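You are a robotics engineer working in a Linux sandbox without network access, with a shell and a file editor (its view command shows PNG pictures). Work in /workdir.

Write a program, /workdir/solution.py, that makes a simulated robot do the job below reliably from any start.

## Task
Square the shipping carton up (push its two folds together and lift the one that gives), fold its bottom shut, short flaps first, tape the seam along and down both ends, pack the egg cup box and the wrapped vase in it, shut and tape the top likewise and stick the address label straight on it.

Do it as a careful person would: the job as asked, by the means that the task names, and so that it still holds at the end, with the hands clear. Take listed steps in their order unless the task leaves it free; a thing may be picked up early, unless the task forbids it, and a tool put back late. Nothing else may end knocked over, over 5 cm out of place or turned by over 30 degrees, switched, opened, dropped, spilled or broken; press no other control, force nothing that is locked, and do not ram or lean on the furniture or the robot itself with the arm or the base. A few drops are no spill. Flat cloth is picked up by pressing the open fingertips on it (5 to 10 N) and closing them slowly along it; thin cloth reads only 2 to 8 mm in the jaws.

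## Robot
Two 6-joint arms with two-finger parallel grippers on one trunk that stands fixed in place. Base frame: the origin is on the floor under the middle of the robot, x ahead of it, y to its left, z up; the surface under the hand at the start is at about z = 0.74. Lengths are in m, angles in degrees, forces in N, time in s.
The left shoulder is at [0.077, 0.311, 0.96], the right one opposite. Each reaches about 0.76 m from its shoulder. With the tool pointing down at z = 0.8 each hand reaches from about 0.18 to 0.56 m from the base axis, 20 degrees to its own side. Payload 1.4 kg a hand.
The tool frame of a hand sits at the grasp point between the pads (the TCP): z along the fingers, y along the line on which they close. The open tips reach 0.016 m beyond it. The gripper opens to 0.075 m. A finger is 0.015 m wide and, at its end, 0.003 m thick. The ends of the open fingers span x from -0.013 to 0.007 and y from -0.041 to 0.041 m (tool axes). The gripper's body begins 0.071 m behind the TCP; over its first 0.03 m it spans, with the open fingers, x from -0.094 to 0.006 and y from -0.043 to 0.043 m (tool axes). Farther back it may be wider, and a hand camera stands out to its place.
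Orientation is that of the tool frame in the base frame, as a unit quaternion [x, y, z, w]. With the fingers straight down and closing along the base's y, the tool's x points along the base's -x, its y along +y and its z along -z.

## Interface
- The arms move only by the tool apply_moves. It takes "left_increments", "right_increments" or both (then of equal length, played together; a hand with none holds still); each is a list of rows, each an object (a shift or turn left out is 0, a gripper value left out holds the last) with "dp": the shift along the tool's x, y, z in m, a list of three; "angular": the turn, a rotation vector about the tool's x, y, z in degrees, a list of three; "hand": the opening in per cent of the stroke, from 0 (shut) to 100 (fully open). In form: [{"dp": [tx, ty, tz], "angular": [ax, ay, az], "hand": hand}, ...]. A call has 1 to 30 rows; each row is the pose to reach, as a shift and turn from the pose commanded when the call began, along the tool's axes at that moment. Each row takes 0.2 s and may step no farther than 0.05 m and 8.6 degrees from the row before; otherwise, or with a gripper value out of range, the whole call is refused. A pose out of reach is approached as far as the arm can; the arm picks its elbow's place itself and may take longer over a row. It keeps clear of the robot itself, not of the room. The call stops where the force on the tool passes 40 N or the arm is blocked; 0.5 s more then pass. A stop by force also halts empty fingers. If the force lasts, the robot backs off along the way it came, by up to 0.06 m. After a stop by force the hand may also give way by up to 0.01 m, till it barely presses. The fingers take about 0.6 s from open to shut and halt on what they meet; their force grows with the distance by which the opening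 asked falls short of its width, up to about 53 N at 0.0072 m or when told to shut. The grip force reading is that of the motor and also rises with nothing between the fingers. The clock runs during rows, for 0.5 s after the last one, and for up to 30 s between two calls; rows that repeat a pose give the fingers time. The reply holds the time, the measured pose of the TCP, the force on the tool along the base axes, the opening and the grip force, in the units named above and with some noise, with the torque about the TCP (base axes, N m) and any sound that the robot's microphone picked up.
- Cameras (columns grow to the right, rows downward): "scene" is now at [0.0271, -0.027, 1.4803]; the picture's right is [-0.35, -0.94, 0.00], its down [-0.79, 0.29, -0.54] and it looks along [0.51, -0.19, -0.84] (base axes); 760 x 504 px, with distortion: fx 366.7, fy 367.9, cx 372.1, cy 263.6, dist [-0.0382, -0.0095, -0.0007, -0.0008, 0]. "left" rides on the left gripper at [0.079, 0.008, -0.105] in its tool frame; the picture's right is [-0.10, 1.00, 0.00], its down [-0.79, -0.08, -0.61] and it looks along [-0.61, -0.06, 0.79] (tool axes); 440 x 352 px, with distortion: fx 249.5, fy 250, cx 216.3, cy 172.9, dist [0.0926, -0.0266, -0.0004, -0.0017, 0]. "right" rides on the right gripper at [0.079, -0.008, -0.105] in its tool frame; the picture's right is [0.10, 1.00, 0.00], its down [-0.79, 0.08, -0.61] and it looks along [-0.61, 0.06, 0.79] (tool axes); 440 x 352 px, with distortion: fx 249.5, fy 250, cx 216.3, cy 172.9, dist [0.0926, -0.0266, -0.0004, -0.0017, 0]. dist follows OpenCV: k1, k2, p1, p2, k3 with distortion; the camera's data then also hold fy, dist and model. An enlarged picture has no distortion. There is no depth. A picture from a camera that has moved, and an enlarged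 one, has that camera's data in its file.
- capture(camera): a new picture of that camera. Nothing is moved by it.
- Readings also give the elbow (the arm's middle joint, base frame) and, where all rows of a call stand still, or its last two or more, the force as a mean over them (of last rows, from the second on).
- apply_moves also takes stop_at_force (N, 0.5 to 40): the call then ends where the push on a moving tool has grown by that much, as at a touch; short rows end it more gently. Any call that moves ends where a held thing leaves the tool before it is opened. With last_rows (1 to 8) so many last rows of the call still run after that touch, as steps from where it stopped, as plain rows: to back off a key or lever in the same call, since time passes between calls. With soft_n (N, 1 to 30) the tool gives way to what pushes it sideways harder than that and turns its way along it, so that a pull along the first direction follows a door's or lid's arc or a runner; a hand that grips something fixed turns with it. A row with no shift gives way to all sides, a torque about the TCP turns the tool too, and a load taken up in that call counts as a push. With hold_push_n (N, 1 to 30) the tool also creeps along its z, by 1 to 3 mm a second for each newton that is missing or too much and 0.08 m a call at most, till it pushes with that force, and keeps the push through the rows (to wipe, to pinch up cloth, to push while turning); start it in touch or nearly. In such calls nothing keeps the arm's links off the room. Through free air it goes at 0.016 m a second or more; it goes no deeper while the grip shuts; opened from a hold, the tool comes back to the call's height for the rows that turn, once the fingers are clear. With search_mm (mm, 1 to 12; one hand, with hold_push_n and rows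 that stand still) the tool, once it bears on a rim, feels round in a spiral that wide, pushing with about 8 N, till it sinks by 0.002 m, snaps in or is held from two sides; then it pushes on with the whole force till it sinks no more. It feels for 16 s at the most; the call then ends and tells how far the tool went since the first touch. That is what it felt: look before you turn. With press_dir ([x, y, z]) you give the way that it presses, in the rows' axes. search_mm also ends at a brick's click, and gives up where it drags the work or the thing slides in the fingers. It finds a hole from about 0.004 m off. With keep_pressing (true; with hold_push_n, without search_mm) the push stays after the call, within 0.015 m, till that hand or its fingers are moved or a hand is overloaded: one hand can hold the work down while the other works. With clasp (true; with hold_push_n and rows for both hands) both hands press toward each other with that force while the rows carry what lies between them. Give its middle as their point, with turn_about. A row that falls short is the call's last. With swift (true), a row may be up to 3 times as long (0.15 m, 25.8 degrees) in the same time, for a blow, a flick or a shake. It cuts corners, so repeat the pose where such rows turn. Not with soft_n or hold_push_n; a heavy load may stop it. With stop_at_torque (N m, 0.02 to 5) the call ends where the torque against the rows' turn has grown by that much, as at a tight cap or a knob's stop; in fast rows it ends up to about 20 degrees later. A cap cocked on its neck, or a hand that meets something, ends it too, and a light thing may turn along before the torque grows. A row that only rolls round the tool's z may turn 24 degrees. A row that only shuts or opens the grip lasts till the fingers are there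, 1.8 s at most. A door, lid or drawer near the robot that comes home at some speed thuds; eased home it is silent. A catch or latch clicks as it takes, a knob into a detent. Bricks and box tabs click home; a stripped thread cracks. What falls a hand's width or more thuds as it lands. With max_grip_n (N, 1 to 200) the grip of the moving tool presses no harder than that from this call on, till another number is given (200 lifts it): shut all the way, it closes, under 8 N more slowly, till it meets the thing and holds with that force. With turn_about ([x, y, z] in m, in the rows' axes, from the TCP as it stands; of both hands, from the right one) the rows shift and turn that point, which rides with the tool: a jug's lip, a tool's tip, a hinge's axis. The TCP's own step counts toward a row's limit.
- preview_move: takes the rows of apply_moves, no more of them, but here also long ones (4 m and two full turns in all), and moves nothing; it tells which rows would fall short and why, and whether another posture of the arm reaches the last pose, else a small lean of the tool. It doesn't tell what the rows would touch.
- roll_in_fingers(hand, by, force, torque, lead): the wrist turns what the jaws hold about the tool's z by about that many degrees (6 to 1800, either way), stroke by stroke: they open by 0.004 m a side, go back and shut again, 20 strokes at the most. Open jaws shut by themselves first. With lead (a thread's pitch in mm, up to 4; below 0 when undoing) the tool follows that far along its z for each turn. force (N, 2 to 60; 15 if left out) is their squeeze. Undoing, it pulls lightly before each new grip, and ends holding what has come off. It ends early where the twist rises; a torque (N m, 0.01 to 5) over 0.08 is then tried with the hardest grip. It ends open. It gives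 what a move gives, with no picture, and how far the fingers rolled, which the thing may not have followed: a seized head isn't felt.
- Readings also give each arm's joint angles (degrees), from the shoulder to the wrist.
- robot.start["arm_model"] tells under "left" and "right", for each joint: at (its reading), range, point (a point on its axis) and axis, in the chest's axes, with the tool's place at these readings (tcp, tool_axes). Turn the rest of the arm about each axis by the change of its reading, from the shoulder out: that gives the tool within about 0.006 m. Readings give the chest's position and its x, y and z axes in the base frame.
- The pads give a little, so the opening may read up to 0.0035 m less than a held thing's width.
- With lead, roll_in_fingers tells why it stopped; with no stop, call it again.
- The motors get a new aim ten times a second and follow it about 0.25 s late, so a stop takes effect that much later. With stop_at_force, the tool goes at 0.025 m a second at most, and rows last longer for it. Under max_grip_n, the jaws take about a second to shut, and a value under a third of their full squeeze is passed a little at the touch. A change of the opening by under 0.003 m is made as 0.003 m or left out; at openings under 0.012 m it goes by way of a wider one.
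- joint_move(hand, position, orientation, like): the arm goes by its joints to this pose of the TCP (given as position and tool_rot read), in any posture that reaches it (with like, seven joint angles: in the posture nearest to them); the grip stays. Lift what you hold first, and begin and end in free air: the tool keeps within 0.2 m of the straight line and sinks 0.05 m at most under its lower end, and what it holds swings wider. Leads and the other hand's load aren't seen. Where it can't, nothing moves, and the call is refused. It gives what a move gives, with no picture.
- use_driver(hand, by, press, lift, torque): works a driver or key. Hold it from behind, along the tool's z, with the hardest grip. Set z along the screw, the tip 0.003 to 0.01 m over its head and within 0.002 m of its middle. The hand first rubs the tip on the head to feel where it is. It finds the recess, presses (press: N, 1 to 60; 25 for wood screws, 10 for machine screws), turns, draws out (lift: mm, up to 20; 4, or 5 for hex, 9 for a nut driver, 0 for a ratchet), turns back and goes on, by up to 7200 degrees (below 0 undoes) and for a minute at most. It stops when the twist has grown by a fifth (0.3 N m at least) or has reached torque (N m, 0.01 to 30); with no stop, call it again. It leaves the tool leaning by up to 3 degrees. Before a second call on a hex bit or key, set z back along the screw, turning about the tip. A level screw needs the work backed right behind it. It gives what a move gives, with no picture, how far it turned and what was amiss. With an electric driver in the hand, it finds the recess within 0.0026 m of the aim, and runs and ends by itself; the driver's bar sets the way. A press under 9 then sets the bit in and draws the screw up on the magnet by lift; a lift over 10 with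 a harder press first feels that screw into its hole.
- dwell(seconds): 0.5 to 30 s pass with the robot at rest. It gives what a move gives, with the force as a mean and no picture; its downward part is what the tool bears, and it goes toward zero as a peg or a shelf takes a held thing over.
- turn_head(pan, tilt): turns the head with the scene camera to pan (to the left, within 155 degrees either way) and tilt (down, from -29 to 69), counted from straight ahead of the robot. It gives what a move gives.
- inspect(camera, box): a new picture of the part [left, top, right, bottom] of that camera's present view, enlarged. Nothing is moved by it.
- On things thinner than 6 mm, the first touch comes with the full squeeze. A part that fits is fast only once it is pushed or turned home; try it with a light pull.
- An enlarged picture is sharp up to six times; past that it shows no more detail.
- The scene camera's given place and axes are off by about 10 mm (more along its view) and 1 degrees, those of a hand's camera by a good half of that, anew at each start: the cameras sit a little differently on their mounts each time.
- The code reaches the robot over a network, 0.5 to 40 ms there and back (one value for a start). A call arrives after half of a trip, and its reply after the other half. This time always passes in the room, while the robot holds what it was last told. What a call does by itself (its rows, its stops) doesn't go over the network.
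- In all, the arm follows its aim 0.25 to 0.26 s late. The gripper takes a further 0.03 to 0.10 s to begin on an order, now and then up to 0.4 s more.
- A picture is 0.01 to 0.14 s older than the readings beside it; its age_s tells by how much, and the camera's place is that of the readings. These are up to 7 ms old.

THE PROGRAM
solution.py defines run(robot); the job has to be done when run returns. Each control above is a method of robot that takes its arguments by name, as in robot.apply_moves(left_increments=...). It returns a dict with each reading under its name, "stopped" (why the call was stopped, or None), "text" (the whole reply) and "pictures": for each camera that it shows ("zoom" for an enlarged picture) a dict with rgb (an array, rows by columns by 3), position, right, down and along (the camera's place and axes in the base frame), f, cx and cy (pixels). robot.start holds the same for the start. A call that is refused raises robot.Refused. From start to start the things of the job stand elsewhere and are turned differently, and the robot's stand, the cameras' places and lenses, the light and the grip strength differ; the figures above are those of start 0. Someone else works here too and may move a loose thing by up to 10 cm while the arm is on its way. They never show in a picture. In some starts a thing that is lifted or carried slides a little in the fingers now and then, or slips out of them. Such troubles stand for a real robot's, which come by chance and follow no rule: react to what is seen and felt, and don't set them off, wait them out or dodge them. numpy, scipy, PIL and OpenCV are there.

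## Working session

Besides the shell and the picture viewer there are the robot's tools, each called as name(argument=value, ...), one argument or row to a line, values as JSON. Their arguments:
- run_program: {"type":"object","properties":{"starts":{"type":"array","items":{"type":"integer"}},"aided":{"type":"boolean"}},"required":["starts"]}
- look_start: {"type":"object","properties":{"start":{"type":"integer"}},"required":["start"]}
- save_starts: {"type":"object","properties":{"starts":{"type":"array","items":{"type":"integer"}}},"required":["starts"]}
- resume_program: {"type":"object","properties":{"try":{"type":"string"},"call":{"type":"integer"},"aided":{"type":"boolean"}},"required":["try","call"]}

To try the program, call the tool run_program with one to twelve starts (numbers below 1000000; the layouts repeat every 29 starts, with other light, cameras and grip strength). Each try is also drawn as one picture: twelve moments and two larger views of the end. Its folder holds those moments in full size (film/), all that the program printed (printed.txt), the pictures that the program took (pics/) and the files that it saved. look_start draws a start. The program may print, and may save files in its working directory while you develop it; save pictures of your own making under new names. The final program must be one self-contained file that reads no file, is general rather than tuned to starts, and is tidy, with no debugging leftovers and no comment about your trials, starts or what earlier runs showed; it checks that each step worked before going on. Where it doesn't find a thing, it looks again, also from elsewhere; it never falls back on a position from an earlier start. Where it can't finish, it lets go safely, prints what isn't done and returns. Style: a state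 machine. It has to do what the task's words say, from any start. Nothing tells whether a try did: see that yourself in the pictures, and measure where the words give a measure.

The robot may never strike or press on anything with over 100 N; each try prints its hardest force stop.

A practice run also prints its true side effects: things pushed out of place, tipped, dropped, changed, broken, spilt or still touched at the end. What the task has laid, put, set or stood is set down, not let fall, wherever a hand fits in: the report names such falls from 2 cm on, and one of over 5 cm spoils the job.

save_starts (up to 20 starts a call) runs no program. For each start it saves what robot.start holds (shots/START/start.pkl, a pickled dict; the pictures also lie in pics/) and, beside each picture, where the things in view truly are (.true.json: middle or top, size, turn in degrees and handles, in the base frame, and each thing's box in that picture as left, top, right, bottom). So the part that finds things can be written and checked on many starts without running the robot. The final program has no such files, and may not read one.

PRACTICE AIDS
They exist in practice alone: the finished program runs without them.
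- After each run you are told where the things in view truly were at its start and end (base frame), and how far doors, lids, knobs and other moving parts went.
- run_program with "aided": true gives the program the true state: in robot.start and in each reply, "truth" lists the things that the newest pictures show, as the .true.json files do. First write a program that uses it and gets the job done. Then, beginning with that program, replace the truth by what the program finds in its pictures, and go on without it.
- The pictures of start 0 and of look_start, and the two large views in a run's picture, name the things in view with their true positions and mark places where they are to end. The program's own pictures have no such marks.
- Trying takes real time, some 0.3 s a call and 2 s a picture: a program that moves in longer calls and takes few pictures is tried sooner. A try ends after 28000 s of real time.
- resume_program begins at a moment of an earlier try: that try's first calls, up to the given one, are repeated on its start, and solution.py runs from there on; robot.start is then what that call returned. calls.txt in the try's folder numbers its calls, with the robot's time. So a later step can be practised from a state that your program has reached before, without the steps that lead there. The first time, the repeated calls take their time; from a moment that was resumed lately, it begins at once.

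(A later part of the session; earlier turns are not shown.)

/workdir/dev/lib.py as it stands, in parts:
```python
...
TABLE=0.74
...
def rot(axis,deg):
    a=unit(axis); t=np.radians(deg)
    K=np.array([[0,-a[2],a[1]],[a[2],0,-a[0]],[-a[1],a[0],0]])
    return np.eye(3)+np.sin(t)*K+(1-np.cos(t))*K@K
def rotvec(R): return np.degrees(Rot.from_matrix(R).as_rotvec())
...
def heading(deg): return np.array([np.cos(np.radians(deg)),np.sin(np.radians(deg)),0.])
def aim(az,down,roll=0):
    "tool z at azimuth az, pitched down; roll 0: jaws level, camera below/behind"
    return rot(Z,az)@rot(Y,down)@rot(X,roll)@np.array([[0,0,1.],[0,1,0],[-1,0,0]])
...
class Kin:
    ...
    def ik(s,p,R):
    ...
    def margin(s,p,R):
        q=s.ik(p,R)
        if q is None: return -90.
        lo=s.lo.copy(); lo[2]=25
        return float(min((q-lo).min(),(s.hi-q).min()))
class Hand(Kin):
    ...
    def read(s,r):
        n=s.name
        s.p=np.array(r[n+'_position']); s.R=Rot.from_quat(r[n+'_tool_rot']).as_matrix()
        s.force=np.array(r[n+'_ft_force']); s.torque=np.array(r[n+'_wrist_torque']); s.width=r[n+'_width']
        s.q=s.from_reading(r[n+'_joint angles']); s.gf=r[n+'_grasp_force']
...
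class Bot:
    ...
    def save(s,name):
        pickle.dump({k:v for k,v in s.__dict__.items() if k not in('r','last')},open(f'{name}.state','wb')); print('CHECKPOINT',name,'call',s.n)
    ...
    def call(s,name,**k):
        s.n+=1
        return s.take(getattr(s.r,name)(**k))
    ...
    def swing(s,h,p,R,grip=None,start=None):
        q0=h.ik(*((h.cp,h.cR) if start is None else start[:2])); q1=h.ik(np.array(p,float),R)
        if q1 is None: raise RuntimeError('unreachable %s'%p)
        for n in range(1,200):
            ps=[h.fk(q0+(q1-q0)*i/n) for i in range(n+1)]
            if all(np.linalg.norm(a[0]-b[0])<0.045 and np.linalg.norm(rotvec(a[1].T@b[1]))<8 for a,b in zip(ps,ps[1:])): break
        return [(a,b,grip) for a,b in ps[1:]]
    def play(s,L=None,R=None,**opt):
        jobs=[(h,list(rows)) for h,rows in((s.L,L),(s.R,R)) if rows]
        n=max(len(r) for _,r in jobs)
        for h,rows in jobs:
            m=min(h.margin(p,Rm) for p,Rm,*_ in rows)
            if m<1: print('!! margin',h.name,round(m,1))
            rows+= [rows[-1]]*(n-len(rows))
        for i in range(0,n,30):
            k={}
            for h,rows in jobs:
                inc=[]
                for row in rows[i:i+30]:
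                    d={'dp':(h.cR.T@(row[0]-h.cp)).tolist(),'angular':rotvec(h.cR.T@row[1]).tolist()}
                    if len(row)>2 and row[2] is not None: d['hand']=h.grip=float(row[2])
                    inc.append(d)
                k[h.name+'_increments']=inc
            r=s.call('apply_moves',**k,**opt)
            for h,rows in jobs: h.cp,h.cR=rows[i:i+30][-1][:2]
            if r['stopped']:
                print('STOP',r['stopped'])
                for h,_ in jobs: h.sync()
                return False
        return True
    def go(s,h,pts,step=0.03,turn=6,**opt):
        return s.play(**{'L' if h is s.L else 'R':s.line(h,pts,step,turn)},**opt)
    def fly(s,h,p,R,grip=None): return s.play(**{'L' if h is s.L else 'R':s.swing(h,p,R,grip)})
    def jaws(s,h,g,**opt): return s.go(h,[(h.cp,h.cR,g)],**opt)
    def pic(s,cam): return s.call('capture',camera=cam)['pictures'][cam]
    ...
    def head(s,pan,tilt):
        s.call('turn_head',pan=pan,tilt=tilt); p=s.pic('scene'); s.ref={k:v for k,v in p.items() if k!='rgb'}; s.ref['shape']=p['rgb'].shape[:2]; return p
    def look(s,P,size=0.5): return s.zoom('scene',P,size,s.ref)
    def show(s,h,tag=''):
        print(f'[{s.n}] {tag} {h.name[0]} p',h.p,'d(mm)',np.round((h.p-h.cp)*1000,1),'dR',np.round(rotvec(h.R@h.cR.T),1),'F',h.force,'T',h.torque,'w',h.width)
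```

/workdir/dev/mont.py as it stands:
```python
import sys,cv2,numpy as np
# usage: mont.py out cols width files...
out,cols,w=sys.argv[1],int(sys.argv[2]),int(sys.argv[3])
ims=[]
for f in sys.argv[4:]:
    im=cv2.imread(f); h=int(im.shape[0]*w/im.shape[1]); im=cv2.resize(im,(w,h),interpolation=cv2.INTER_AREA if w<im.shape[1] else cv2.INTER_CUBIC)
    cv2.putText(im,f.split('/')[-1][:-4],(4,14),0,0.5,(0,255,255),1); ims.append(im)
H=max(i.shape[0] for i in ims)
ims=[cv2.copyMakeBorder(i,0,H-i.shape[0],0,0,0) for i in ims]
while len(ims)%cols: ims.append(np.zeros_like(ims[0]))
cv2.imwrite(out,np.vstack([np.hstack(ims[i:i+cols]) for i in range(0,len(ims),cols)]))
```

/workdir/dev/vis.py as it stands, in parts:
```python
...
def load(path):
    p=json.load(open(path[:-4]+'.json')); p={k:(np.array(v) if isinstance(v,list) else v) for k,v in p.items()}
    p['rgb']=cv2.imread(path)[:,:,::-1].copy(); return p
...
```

View /workdir/tmp/c.png

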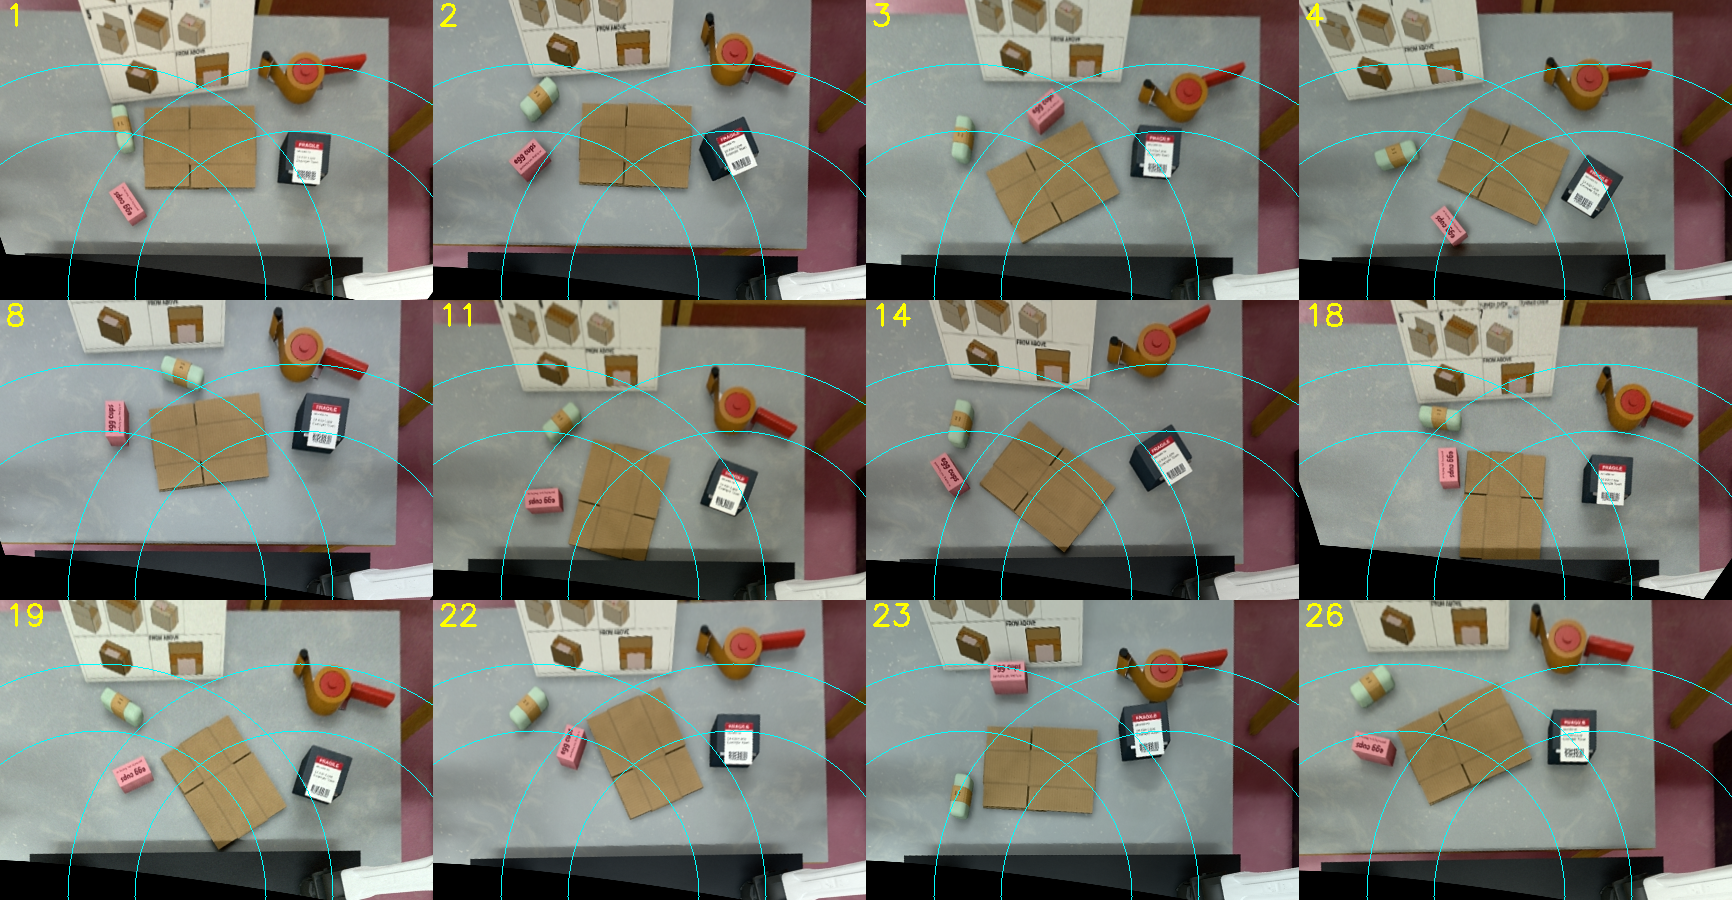

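```bash
cd /workdir; python3 -c "
import json; print(list(json.load(open('runs/006_start1/truth.json'))))"
cat >> dev/lib.py <<'EOF'
def _snap(s,name,P,size=0.5):
    import cv2
    p=s.look(P,size); cv2.imwrite(f's{s.n:03d}_{name}.png',p['rgb'][:,:,::-1]); return p
def _hsnap(s,name,cam):
    import cv2
    p=s.pic(cam); cv2.imwrite(f's{s.n:03d}_{name}.png',p['rgb'][::-1,::-1,::-1]); return p
def _settle(s,h,p=None,R=None,n=3,tol=0.002):
    "bring the reading to p,R by correcting the command"
    p=h.cp.copy() if p is None else np.array(p,float); R=h.cR.copy() if R is None else R
    for i in range(n):
        e=p-h.p; er=rotvec(R@h.R.T)
        if np.linalg.norm(e)<tol and np.linalg.norm(er)<1: break
        s.go(h,[(h.cp+0.7*e,Rot.from_rotvec(np.radians(0.7*er)).as_matrix()@h.cR)])
def _tr(s,n):
    t=s.truth.get(n); return None if t is None else {k:t[k] for k in('centre','yaw','tilt','foot_top_z','handles','size') if k in t}
def _angles(s):
    return ' '.join(n.replace('shipping carton ','').replace(' flap','').replace('bottom','B').replace('top','T')+'=%d'%t['now'] for n,t in sorted(s.truth.items()) if 'now' in t)
Bot.snap=_snap; Bot.hsnap=_hsnap; Bot.settle=_settle; Bot.tr=_tr; Bot.angles=_angles
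EOF
cat > dev/exp.py <<'EOF'
from lib import *
def run(robot):
    b=Bot(robot); L,R=b.L,b.R
    b.play(L=b.swing(L,[0.12,0.58,0.98],aim(70,90)),R=b.swing(R,[0.3,-0.5,0.98],aim(-40,90)))
    b.head(-20,50)
    t=b.truth['red tape gun']; u=-heading(t['yaw']); v=np.cross(Z,u)
    g=np.array(t['handles'][0])-0.03*u
    G=np.column_stack([-u,v,-Z])
    Rg=rot(u,24)@G
    print(R.margin(g,Rg),R.ik(g,Rg),Rg[:,2])
    b.fly(R,g-0.08*Rg[:,2],Rg,100); b.go(R,[(g-0.005*Z,Rg)],step=0.015); b.settle(R); b.show(R)
    b.snap('pre',g,0.5)
    b.jaws(R,0); b.show(R,'grip'); b.snap('grip',g,0.5); print(b.tr('red tape gun'))
    b.go(R,[(R.cp+0.1*Z,None)],step=0.015); b.show(R,'lift'); b.snap('lift',g+0.1*Z,0.5); print(b.tr('red tape gun'))
    b.call('dwell',seconds=2); b.show(R)
    b.fly(R,[0.45,-0.3,1.05],aim(30,0,0)); b.show(R,'up'); b.snap('up',[0.45,-0.3,0.98],0.5); print(b.tr('red tape gun'))
    b.hsnap('r','right')
    b.save('gun')
EOF
cat > dev/ms.sh <<'EOF'
#!/bin/bash
# ms.sh [cols width [glob]] : montage of the newest run's snaps
cd /workdir; D=$(ls -dt runs/*/ | head -1); rm -f tmp/c.png
python3 dev/mont.py tmp/c.png ${1:-3} ${2:-500} $(ls $D${3:-s[0-9]*.png}) && echo $D
EOF
chmod +x dev/ms.sh
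```

```text
['egg cup box', 'shipping carton inside', 'wrapped vase', 'address label', 'shipping carton back bottom flap', 'shipping carton left bottom flap', 'shipping carton front bottom flap', 'shipping carton back wall', 'shipping carton left wall', 'label feeder', 'shipping carton back top flap', 'shipping carton front top flap', 'shipping carton left top flap']
```

run_program(
  starts=[0],
  aided=true,
)

```text
start 0: the program crashed; ended at 4 s after 3 calls; force stops 0; side effects: none; picture: runs/007_start0/film.png
truly, at the start (base frame, m): shipping carton middle [0.418, -0.008, 0.742], turned -100.0 degrees; egg cup box middle [0.435, 0.176, 0.763], turned -57.0 degrees; shipping carton inside top [0.372, 0.001, 0.813], turned -100.0 degrees; wrapped vase middle [0.605, 0.137, 0.762], turned 7.0 degrees; address label middle [0.317, -0.351, 0.815], turned -76.0 degrees; shipping carton back bottom flap middle [0.305, -0.129, 0.751], turned to 0.0 degrees (shut 90.0, open 0.0); shipping carton back wall middle [0.393, -0.146, 0.751], turned to 178.0 degrees (shut 90.0, open 0.0); shipping carton front bottom flap middle [0.331, 0.008, 0.742], turned to 0.0 degrees (shut 90.0, open 0.0); shipping carton left bottom flap middle [0.34, 0.037, 0.748], turned to 0.0 degrees (shut 90.0, open 0.0); shipping carton back top flap middle [0.48, -0.162, 0.751], turned to 0.0 degrees (shut 90.0, open 0.0); label feeder middle [0.342, -0.344, 0.777], turned -76.0 degrees; shipping carton left wall middle [0.424, 0.022, 0.748], turned to 2.0 degrees (shut 90.0, open 0.0); shipping carton front top flap middle [0.506, -0.024, 0.742], turned to 0.0 degrees (shut 90.0, open 0.0); shipping carton left top flap middle [0.507, 0.006, 0.748], turned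 to 0.0 degrees (shut 90.0, open 0.0); red tape gun middle [0.593, -0.413, 0.769], turned 114.0 degrees
truly, at the end (base frame, m): shipping carton middle [0.418, -0.008, 0.742], turned -100.0 degrees; egg cup box middle [0.435, 0.176, 0.763], turned -57.0 degrees; shipping carton inside top [0.372, 0.001, 0.813], turned -100.0 degrees; wrapped vase middle [0.605, 0.137, 0.762], turned 7.0 degrees; address label middle [0.317, -0.351, 0.815], turned -76.0 degrees; label feeder middle [0.342, -0.344, 0.777], turned -76.0 degrees; red tape gun middle [0.593, -0.413, 0.769], turned 114.0 degrees; shipping carton back wall middle [0.393, -0.146, 0.751], turned to 178.0 degrees (shut 90.0, open 0.0); shipping carton back bottom flap middle [0.305, -0.129, 0.751], turned to 0.0 degrees (shut 90.0, open 0.0)
truly, parts that move: shipping carton back bottom flap turns from 90 (shut) to 0 (open) degrees: 0 at the start, 0 to 0 on the way, 0 at the end; shipping carton back wall turns from 90 (shut) to 0 (open) degrees: 178 at the start, 178 to 178 on the way, 178 at the end; shipping carton front bottom flap turns from 90 (shut) to 0 (open) degrees: 0 at the start, 0 to 0 on the way, 0 at the end; shipping carton left bottom flap turns from 90 (shut) to 0 (open) degrees: 0 at the start, 0 to 0 on the way, 0 at the end; shipping carton back top flap turns from 90 (shut) to 0 (open) degrees: 0 at the start, 0 to 0 on the way, 0 at the end; shipping carton left wall turns from 90 (shut) to 0 (open) degrees: 2 at the start, 2 to 2 on the way, 2 at the end; shipping carton front top flap turns from 90 (shut) to 0 (open) degrees: 0 at the start, 0 to 0 on the way, 0 at the end; shipping carton left top flap turns from 90 (shut) to 0 (open) degrees: 0 at the start, 0 to 0 on the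 way, 0 at the end
-90.0 None [ 0.3716  0.1654 -0.9135]
Traceback (most recent call last):
  File "solution.py", line 5, in run
    exp.run(robot)
    ~~~~~~~^^^^^^^
  File "/workdir/dev/exp.py", line 11, in run
    b.fly(R,g-0.08*Rg[:,2],Rg,100); b.go(R,[(g-0.005*Z,Rg)],step=0.015); b.settle(R); b.show(R)
    ~~~~~^^^^^^^^^^^^^^^^^^^^^^^^^
  File "/workdir/dev/lib.py", line 127, in fly
    def fly(s,h,p,R,grip=None): return s.play(**{'L' if h is s.L else 'R':s.swing(h,p,R,grip)})
                                                                          ~~~~~~~^^^^^^^^^^^^
  File "/workdir/dev/lib.py", line 97, in swing
    if q1 is None: raise RuntimeError('unreachable %s'%p)
                   ^^^^^^^^^^^^^^^^^^^^^^^^^^^^^^^^^^^^^^
RuntimeError: unreachable [ 0.6051 -0.4778  0.8421]
```

```bash
cd /workdir; dev/ms.sh
```

```text
ls: cannot access 'runs/007_start0/s[0-9]*.png': No such file or directory
Traceback (most recent call last):
  File "/workdir/dev/mont.py", line 8, in <module>
    H=max(i.shape[0] for i in ims)
ValueError: max() iterable argument is empty
```

View /workdir/tmp/c.png

```text
The path /workdir/tmp/c.png does not exist. Please provide a valid path.
```

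```bash
cd /workdir; python3 - <<'EOF'
s=open('dev/exp.py').read()
s=s.replace("rot(u,24)@G","rot(u,42)@G").replace("aim(30,0,0))","rot(Z,30)@rot(Y,42)@aim(0,0,0))").replace("[0.45,-0.3,1.05]","[0.45,-0.2,1.03]").replace("[0.45,-0.3,0.98]","[0.45,-0.2,0.95]")
s=s.replace("rot(Z,30)@rot(Y,42)@aim(0,0,0))","aim(20,0,0))")
open('dev/exp.py','w').write(s)
EOF
```

```text
(no output)
```

run_program(
  starts=[0],
  aided=true,
)

```text
start 0: the program ran to its end; ended at 19 s after 17 calls; force stops 0; side effects: parcel gun is still touched; picture: runs/008_start0/film.png
truly, at the start (base frame, m): shipping carton middle [0.418, -0.008, 0.742], turned -100.0 degrees; egg cup box middle [0.435, 0.176, 0.763], turned -57.0 degrees; shipping carton inside top [0.372, 0.001, 0.813], turned -100.0 degrees; wrapped vase middle [0.605, 0.137, 0.762], turned 7.0 degrees; address label middle [0.317, -0.351, 0.815], turned -76.0 degrees; shipping carton back bottom flap middle [0.305, -0.129, 0.751], turned to 0.0 degrees (shut 90.0, open 0.0); shipping carton back wall middle [0.393, -0.146, 0.751], turned to 178.0 degrees (shut 90.0, open 0.0); shipping carton front bottom flap middle [0.331, 0.008, 0.742], turned to 0.0 degrees (shut 90.0, open 0.0); shipping carton left bottom flap middle [0.34, 0.037, 0.748], turned to 0.0 degrees (shut 90.0, open 0.0); shipping carton back top flap middle [0.48, -0.162, 0.751], turned to 0.0 degrees (shut 90.0, open 0.0); label feeder middle [0.342, -0.344, 0.777], turned -76.0 degrees; shipping carton left wall middle [0.424, 0.022, 0.748], turned to 2.0 degrees (shut 90.0, open 0.0); shipping carton front top flap middle [0.506, -0.024, 0.742], turned to 0.0 degrees (shut 90.0, open 0.0); shipping carton left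 top flap middle [0.507, 0.006, 0.748], turned to 0.0 degrees (shut 90.0, open 0.0); red tape gun middle [0.593, -0.413, 0.769], turned 114.0 degrees
truly, at the end (base frame, m): shipping carton middle [0.418, -0.008, 0.742], turned -100.0 degrees; egg cup box middle [0.435, 0.176, 0.763], turned -57.0 degrees; shipping carton inside top [0.372, 0.001, 0.813], turned -100.0 degrees; wrapped vase middle [0.605, 0.137, 0.762], turned 7.0 degrees; address label middle [0.317, -0.351, 0.815], turned -76.0 degrees; red tape gun middle [0.436, -0.216, 0.928], turned -164.0 degrees; shipping carton back top flap middle [0.48, -0.162, 0.751], turned to 0.0 degrees (shut 90.0, open 0.0); shipping carton back wall middle [0.393, -0.146, 0.751], turned to 178.0 degrees (shut 90.0, open 0.0); label feeder middle [0.342, -0.344, 0.777], turned -76.0 degrees; shipping carton back bottom flap middle [0.305, -0.129, 0.751], turned to 0.0 degrees (shut 90.0, open 0.0); shipping carton front top flap middle [0.506, -0.024, 0.742], turned to 0.0 degrees (shut 90.0, open 0.0); shipping carton left top flap middle [0.507, 0.006, 0.748], turned to 0.0 degrees (shut 90.0, open 0.0); shipping carton left wall middle [0.424, 0.022, 0.748], turned to 2.0 degrees (shut 90.0, open 0.0); shipping carton front bottom flap middle [0.331, 0.008, 0.742], turned to 0.0 degrees (shut 90.0, open 0.0); shipping carton left bottom flap middle [0.34, 0.037, 0.748], turned to 0.0 degrees (shut 90.0, open 0.0)
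truly, parts that move: shipping carton back bottom flap turns from 90 (shut) to 0 (open) degrees: 0 at the start, 0 to 0 on the way, 0 at the end; shipping carton back wall turns from 90 (shut) to 0 (open) degrees: 178 at the start, 178 to 178 on the way, 178 at the end; shipping carton front bottom flap turns from 90 (shut) to 0 (open) degrees: 0 at the start, 0 to 0 on the way, 0 at the end; shipping carton left bottom flap turns from 90 (shut) to 0 (open) degrees: 0 at the start, 0 to 0 on the way, 0 at the end; shipping carton back top flap turns from 90 (shut) to 0 (open) degrees: 0 at the start, 0 to 0 on the way, 0 at the end; shipping carton left wall turns from 90 (shut) to 0 (open) degrees: 2 at the start, 2 to 2 on the way, 2 at the end; shipping carton front top flap turns from 90 (shut) to 0 (open) degrees: 0 at the start, 0 to 0 on the way, 0 at the end; shipping carton left top flap turns from 90 (shut) to 0 (open) degrees: 0 at the start, 0 to 0 on the way, 0 at the end
22.129187184288554 [-26.9918  74.0501  47.1292  29.2787  31.329   47.4655] [ 0.6113  0.2722 -0.7431]
[8]  r p [ 0.6331 -0.4687  0.7754] d(mm) [ -7.6 -11.7  37.3] dR [ 2.3  0.  -0.6] F [-10.8  -1.5  10.7] T [-0.13  0.54  0.03] w 0.075
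[10] grip r p [ 0.6487 -0.4627  0.768 ] d(mm) [ 8.  -5.7 29.9] dR [ 0.5 -3.  -0. ] F [-4.6  1.5  5.8] T [-0.14  0.34 -0.04] w 0.0393
{'centre': [0.597, -0.41, 0.769], 'yaw': 118.0, 'tilt': 0, 'foot_top_z': [0.74, 0.799], 'handles': [[0.656, -0.484, 0.769]], 'size': [0.307, 0.125, 0.058]}
[12] lift r p [ 0.6277 -0.4588  0.7932] d(mm) [-13.   -1.8 -44.9] dR [-0.3  3.8 -0.1] F [-0.5  0.5 -4.4] T [-0.2  -0.16  0.07] w 0.0372
{'centre': [0.582, -0.403, 0.781], 'yaw': 112.0, 'tilt': 7, 'foot_top_z': [0.733, 0.829], 'handles': [[0.633, -0.483, 0.791]], 'size': [0.307, 0.125, 0.058]}
[14]  r p [ 0.6305 -0.457   0.817 ] d(mm) [-10.2  -0.  -21.1] dR [ 0.7  2.9 -0.3] F [-1.6  1.1 -3. ] T [-0.12  0.02 -0.01] w 0.022
[15] up r p [ 0.4403 -0.1988  0.9832] d(mm) [ -9.7   1.2 -46.8] dR [-0.2 10.7  0.7] F [ 1.5 -0.1 -3.9] T [0.12 0.07 0.01] w 0.0218
{'centre': [0.435, -0.215, 0.926], 'yaw': -166.0, 'tilt': 78, 'foot_top_z': [0.769, 1.083], 'handles': [[0.449, -0.194, 1.018]], 'size': [0.307, 0.125, 0.058]}
CHECKPOINT gun call 17
```

```bash
cd /workdir; dev/ms.sh
```

```text
runs/008_start0/
```

View /workdir/tmp/c.png

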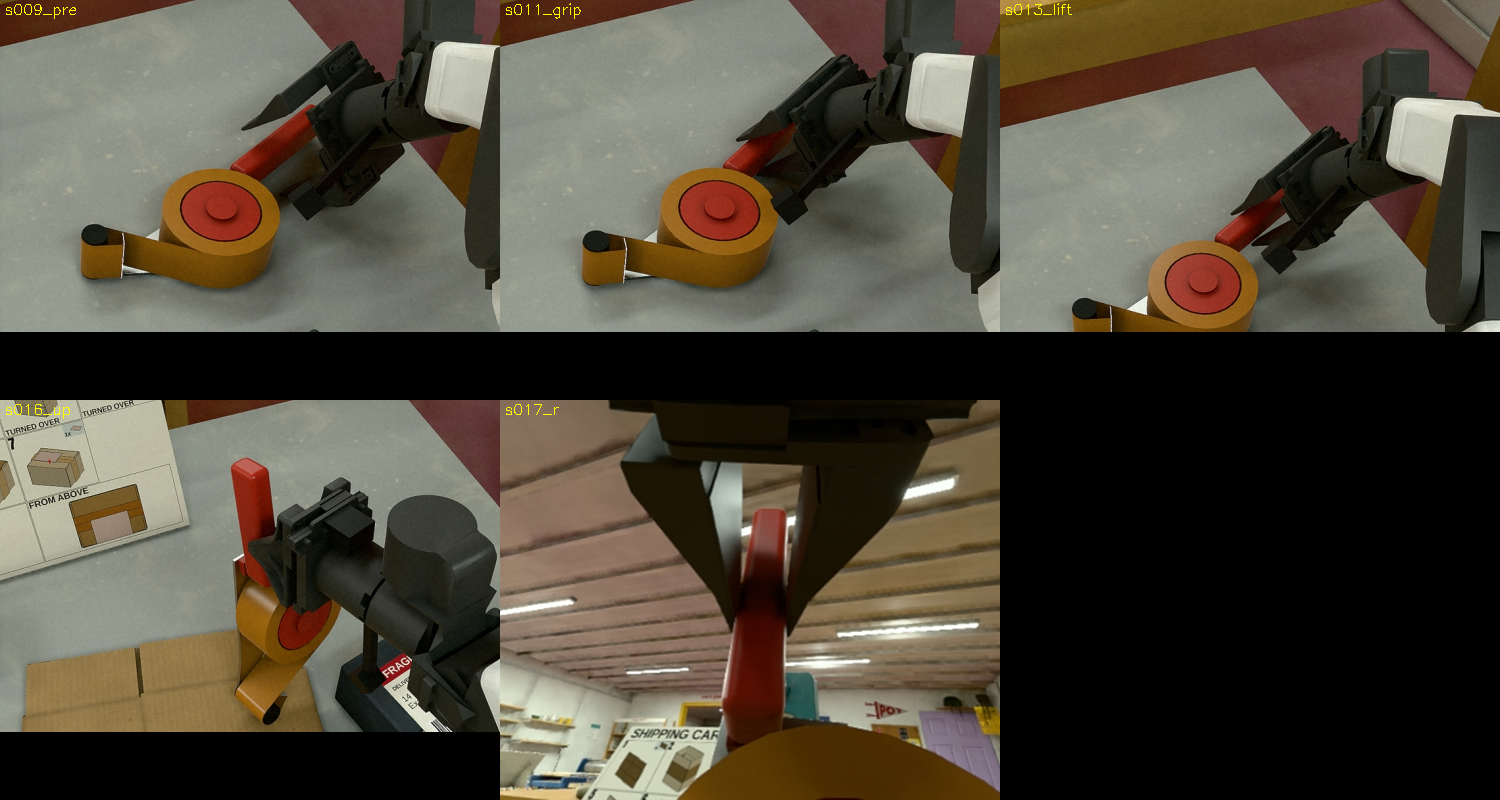

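```bash
cd /workdir; python3 - <<'EOF'
s=open('dev/lib.py').read()
s=s.replace("""            if r['stopped']:
                print('STOP'""","""            with open('/workdir/tmp/joints.log','a') as f:
                for h,_ in jobs:
                    qc=h.ik(h.cp,h.cR)
                    if qc is not None and not r['stopped'] and not opt: f.write(json.dumps([os.getcwd()[-12:],h.name,qc.tolist(),h.q.tolist(),h.force.tolist(),h.torque.tolist()])+'\\n')
            if r['stopped']:
                print('STOP'""")
open('dev/lib.py','w').write(s)
EOF
cat > dev/exp.py <<'EOF'
from lib import *
ROL=np.array([0.201,0.035,0.005])
def run(robot):
    b=Bot(robot,'/workdir/runs/008_start0/gun.state'); L,R=b.L,b.R
    az=15; T=heading(az+90); P0=np.array([0.60,-0.27,TABLE+0.0125])
    def pose(P,roll):
        M=aim(az,0,roll); return P-M@ROL,M
    b.go(R,[(R.cp+0.08*Z,None)])
    p,M=pose(P0+0.04*Z,-30); b.fly(R,p+0.04*Z,M); b.settle(R,p,M,n=4); b.show(R)
    dp=R.cp-p; dR=R.cR@M.T
    def to(P,roll,tag,step=0.01,snap=True):
        p,M=pose(P,roll); b.go(R,[(p+dp,dR@M)],step=step,turn=3); b.show(R,tag); print('     roller',R.p+R.R@ROL,b.last['text'].split('\n')[-1][:80] if 'head' not in b.last['text'].split('\n')[-1] else '')
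        if snap: b.snap(tag,R.p+R.R@ROL+0.03*Z-0.03*T,0.33); print('     ',b.tr('red tape gun'))
    to(P0,-30,'touch')
    to(P0-0.04*Z,-30,'press')
    to(P0-0.04*Z+0.05*T,-30,'draw1')
    to(P0-0.04*Z+0.10*T,-30,'draw2',snap=False)
    to(P0-0.04*Z+0.15*T,-30,'draw3')
    b.save('drawn')
    to(P0+0.05*Z+0.17*T,-30,'lift')
    to(P0-0.02*Z+0.19*T,0,'r0')
    to(P0-0.02*Z+0.19*T,35,'r35')
    to(P0+0.01*Z+0.20*T,60,'r60')
    to(P0+0.1*Z+0.24*T,20,'away')
    print(list(b.truth))
EOF
```

```text
(no output)
```

resume_program(
  try="008_start0",
  call=17,
  aided=true,
)

```text
start 0: the program ran to its end; ended at 47 s after 25 calls; force stops 0; side effects: parcel gun is still touched; picture: runs/009_start0/film.png
truly, at the start (base frame, m): shipping carton middle [0.418, -0.008, 0.742], turned -100.0 degrees; egg cup box middle [0.435, 0.176, 0.763], turned -57.0 degrees; shipping carton inside top [0.372, 0.001, 0.813], turned -100.0 degrees; wrapped vase middle [0.605, 0.137, 0.762], turned 7.0 degrees; address label middle [0.317, -0.351, 0.815], turned -76.0 degrees; shipping carton back bottom flap middle [0.305, -0.129, 0.751], turned to 0.0 degrees (shut 90.0, open 0.0); shipping carton back wall middle [0.393, -0.146, 0.751], turned to 178.0 degrees (shut 90.0, open 0.0); shipping carton front bottom flap middle [0.331, 0.008, 0.742], turned to 0.0 degrees (shut 90.0, open 0.0); shipping carton left bottom flap middle [0.34, 0.037, 0.748], turned to 0.0 degrees (shut 90.0, open 0.0); shipping carton back top flap middle [0.48, -0.162, 0.751], turned to 0.0 degrees (shut 90.0, open 0.0); label feeder middle [0.342, -0.344, 0.777], turned -76.0 degrees; shipping carton left wall middle [0.424, 0.022, 0.748], turned to 2.0 degrees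 (shut 90.0, open 0.0); shipping carton front top flap middle [0.506, -0.024, 0.742], turned to 0.0 degrees (shut 90.0, open 0.0); shipping carton left top flap middle [0.507, 0.006, 0.748], turned to 0.0 degrees (shut 90.0, open 0.0); red tape gun middle [0.593, -0.413, 0.769], turned 114.0 degrees
truly, at the end (base frame, m): shipping carton middle [0.389, -0.003, 0.742], turned -96.0 degrees; egg cup box middle [0.435, 0.176, 0.763], turned -57.0 degrees; shipping carton inside top [0.342, 0.002, 0.813], turned -96.0 degrees; wrapped vase middle [0.605, 0.137, 0.762], turned 7.0 degrees; address label middle [0.317, -0.351, 0.815], turned -76.0 degrees; red tape gun middle [0.548, -0.052, 0.934], turned -94.0 degrees; shipping carton left top flap middle [0.477, 0.018, 0.748], turned to 0.0 degrees (shut 90.0, open 0.0); shipping carton front top flap middle [0.477, -0.013, 0.742], turned to 0.0 degrees (shut 90.0, open 0.0); shipping carton back top flap middle [0.463, -0.152, 0.75], turned to 0.1 degrees (shut 90.0, open 0.0); shipping carton left wall middle [0.392, 0.027, 0.748], turned to 2.0 degrees (shut 90.0, open 0.0); shipping carton back wall middle [0.374, -0.143, 0.751], turned to 178.0 degrees (shut 90.0, open 0.0); leaflet middle [0.8, 0.016, 0.873], turned -88.0 degrees; shipping carton left bottom flap middle [0.308, 0.036, 0.748], turned to 0.0 degrees (shut 90.0, open 0.0); shipping carton front bottom flap middle [0.301, 0.006, 0.742], turned to 0.0 degrees (shut 90.0, open 0.0); shipping carton back bottom flap middle [0.286, -0.133, 0.751], turned to 0.0 degrees (shut 90.0, open 0.0); label feeder middle [0.342, -0.344, 0.777], turned -76.0 degrees
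truly, parts that move: shipping carton back bottom flap turns from 90 (shut) to 0 (open) degrees: 0 at the start, 0 to 0 on the way, 0 at the end; shipping carton back wall turns from 90 (shut) to 0 (open) degrees: 178 at the start, 178 to 178 on the way, 178 at the end; shipping carton front bottom flap turns from 90 (shut) to 0 (open) degrees: 0 at the start, 0 to 0 on the way, 0 at the end; shipping carton left bottom flap turns from 90 (shut) to 0 (open) degrees: 0 at the start, 0 to 0 on the way, 0 at the end; shipping carton back top flap turns from 90 (shut) to 0 (open) degrees: 0 at the start, 0 to 0.1 on the way, 0.1 at the end; shipping carton left wall turns from 90 (shut) to 0 (open) degrees: 2 at the start, 2 to 2 on the way, 2 at the end; shipping carton front top flap turns from 90 (shut) to 0 (open) degrees: 0 at the start, 0 to 0 on the way, 0 at the end; shipping carton left top flap turns from 90 (shut) to 0 (open) degrees: 0 at the start, 0 to 0 on the way, 0 at the end
375 -0.0612  0.9302] d(mm) [ -4.3  -3.7 -16. ] dR [-0.2  3.1  0.3] F [-0.7 -0.6 -0.2] T [0.21 0.09 0.  ] w 0.0218
     roller [ 0.5803 -0.1306  0.7431] 
      {'centre': [0.55, -0.112, 0.899], 'yaw': -73.0, 'tilt': 94, 'foot_top_z': [0.734, 1.064], 'handles': [[0.534, -0.049, 0.969]], 'size': [0.307, 0.125, 0.058]}
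CHECKPOINT drawn call 32
[33] lift r p [ 0.5333 -0.0431  0.9841] d(mm) [ -3.4  -4.9 -52.1] dR [-2.8  6.5 -0.1] F [-0.4 -0.9 -5.7] T [0.29 0.09 0.01] w 0.0218
     roller [ 0.5648 -0.1212  0.7982] 
      {'centre': [0.543, -0.095, 0.951], 'yaw': -80.0, 'tilt': 90, 'foot_top_z': [0.789, 1.114], 'handles': [[0.532, -0.029, 1.019]], 'size': [0.307, 0.125, 0.058]}
[35] r0 r p [ 0.5567 -0.1244  0.9481] d(mm) [ -2.   -3.9 -27.6] dR [-3.1  6.  -1. ] F [-0.8 -0.6 -2.3] T [ 0.07  0.09 -0.02] w 0.0218
     roller [ 0.564  -0.1029  0.7453] 
      {'centre': [0.562, -0.144, 0.898], 'yaw': -81.0, 'tilt': 90, 'foot_top_z': [0.739, 1.056], 'handles': [[0.557, -0.119, 0.989]], 'size': [0.307, 0.125, 0.058]}
!! margin right -2.4
[37] r35 r p [ 0.5787 -0.2117  0.9101] d(mm) [-8.2 14.1 -9.1] dR [-5.7  3.6 -1.6] F [-1.   0.1 -0.7] T [ 0.08  0.07 -0.05] w 0.0218
     roller [ 0.5643 -0.0884  0.7481] 
      {'centre': [0.578, -0.194, 0.858], 'yaw': 101.0, 'tilt': 92, 'foot_top_z': [0.692, 1.025], 'handles': [[0.581, -0.218, 0.95]], 'size': [0.307, 0.125, 0.058]}
!! margin right -8.5
[39] r60 r p [ 0.5819 -0.2212  0.9006] d(mm) [-14.7  40.9  25.8] dR [-25.6  -0.7  -3.5] F [-0.8 -0.6 -1.8] T [-0.05 -0.01 -0.09] w 0.0218
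     roller [ 0.5613 -0.0862  0.7489] 
      {'centre': [0.579, -0.197, 0.85], 'yaw': 103.0, 'tilt': 91, 'foot_top_z': [0.685, 1.014], 'handles': [[0.586, -0.228, 0.939]], 'size': [0.307, 0.125, 0.058]}
!! margin right -7.7
[41] away r p [ 0.5433 -0.0246  0.9858] d(mm) [-19.7 112.  -85.8] dR [-27.8   1.8  -1.2] F [-0.7 -0.2 -5.3] T [0.22 0.04 0.01] w 0.0218
     roller [ 0.5455 -0.0223  0.7817] 
      {'centre': [0.548, -0.052, 0.934], 'yaw': -94.0, 'tilt': 87, 'foot_top_z': [0.771, 1.097], 'handles': [[0.545, -0.018, 1.023]], 'size': [0.307, 0.125, 0.058]}
['shipping carton', 'egg cup box', 'shipping carton inside', 'wrapped vase', 'address label', 'shipping carton back bottom flap', 'shipping carton back wall', 'shipping carton front bottom flap', 'shipping carton left bottom flap', 'shipping carton back top flap', 'label feeder', 'shipping carton left wall', 'shipping carton front top flap', 'shipping carton left top flap', 'red tape gun', 'leaflet']
```

```bash
cd /workdir; dev/ms.sh; cat $(ls -dt runs/*/ | head -1)printed.txt | head -c 3000
```

```text
runs/009_start0/
[23]  r p [ 0.5776 -0.2038  0.9874] d(mm) [ -3.1  -1.4 -38.8] dR [0.6 8.5 0.1] F [ 0.4 -0.3 -3.6] T [0.29 0.12 0.02] w 0.0218
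[24] touch r p [ 0.5763 -0.2038  0.9443] d(mm) [ -4.4  -1.4 -41.9] dR [0.5 9.3 0.1] F [ 0.6 -0.3 -3.1] T [0.27 0.16 0.01] w 0.0218
     roller [ 0.5983 -0.2711  0.7529] 
      {'centre': [0.585, -0.253, 0.911], 'yaw': -82.0, 'tilt': 89, 'foot_top_z': [0.747, 1.075], 'handles': [[0.575, -0.19, 0.982]], 'size': [0.307, 0.125, 0.058]}
[26] press r p [ 0.5788 -0.2034  0.9285] d(mm) [ -1.9  -1.  -17.7] dR [ 0.4  4.5 -0. ] F [ 0.4 -0.9  0.1] T [ 0.05  0.18 -0.01] w 0.0218
     roller [ 0.6168 -0.2712  0.7398] 
      {'centre': [0.59, -0.253, 0.899], 'yaw': -75.0, 'tilt': 94, 'foot_top_z': [0.735, 1.064], 'handles': [[0.575, -0.19, 0.969]], 'size': [0.307, 0.125, 0.058]}
[28] draw1 r p [ 0.5636 -0.1541  0.928 ] d(mm) [ -4.1   0.  -18.2] dR [-0.3  4.3  0.5] F [-1.6 -0.1  0.2] T [0.07 0.1  0.  ] w 0.0218
     roller [ 0.6029 -0.2238  0.7403] 
      {'centre': [0.576, -0.204, 0.899], 'yaw': -74.0, 'tilt': 94, 'foot_top_z': [0.735, 1.063], 'handles': [[0.56, -0.141, 0.968]], 'size': [0.307, 0.125, 0.058]}
[30] draw2 r p [ 0.5501 -0.1076  0.9286] d(mm) [ -4.7  -1.8 -17.6] dR [-0.6  3.7  0.4] F [-1.  -0.7 -0.5] T [0.14 0.1  0.  ] w 0.0218
     roller [ 0.5912 -0.1783  0.7416] 
[31] draw3 r p [ 0.5375 -0.0612  0.9302] d(mm) [ -4.3  -3.7 -16. ] dR [-0.2  3.1  0.3] F [-0.7 -0.6 -0.2] T [0.21 0.09 0.  ] w 0.0218
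     roller [ 0.5803 -0.1306  0.7431] 
      {'centre': [0.55, -0.112, 0.899], 'yaw': -73.0, 'tilt': 94, 'foot_top_z': [0.734, 1.064], 'handles': [[0.534, -0.049, 0.969]], 'size': [0.307, 0.125, 0.058]}
CHECKPOINT drawn call 32
[33] lift r p [ 0.5333 -0.0431  0.9841] d(mm) [ -3.4  -4.9 -52.1] dR [-2.8  6.5 -0.1] F [-0.4 -0.9 -5.7] T [0.29 0.09 0.01] w 0.0218
     roller [ 0.5648 -0.1212  0.7982] 
      {'centre': [0.543, -0.095, 0.951], 'yaw': -80.0, 'tilt': 90, 'foot_top_z': [0.789, 1.114], 'handles': [[0.532, -0.029, 1.019]], 'size': [0.307, 0.125, 0.058]}
[35] r0 r p [ 0.5567 -0.1244  0.9481] d(mm) [ -2.   -3.9 -27.6] dR [-3.1  6.  -1. ] F [-0.8 -0.6 -2.3] T [ 0.07  0.09 -0.02] w 0.0218
     roller [ 0.564  -0.1029  0.7453] 
      {'centre': [0.562, -0.144, 0.898], 'yaw': -81.0, 'tilt': 90, 'foot_top_z': [0.739, 1.056], 'handles': [[0.557, -0.119, 0.989]], 'size': [0.307, 0.125, 0.058]}
!! margin right -2.4
[37] r35 r p [ 0.5787 -0.2117  0.9101] d(mm) [-8.2 14.1 -9.1] dR [-5.7  3.6 -1.6] F [-1.   0.1 -0.7] T [ 0.08  0.07 -0.05] w 0.0218
     roller [ 0.5643 -0.0884  0.7481] 
      {'centre': [0.578, -0.194, 0.858], 'yaw': 101.0, 'tilt': 92, 'foot_top_z': [0.692, 1.025], 'handles': [[0.581, -0.218, 0.95]], 'size': [0.307, 0.125, 0.058]}
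!! margin right -8.5
[39] r60 r p [ 0.5819 -0.2212  0.9006] d(mm) [-14.7  40.9  25.8] dR [-25.6  -0.7  -3.5] F [-0.8 -0.6 -1.8] T [-0.05 -0.01 -0.09] w 0.0218
     roller [ 0.5613 -0.0862  0.7489] 
      {'centre': [0.579, -0.197, 0.85], 'yaw': 103.0, 'tilt': 91, 'foot_top_z': [0.685, 1.014], 'han
```

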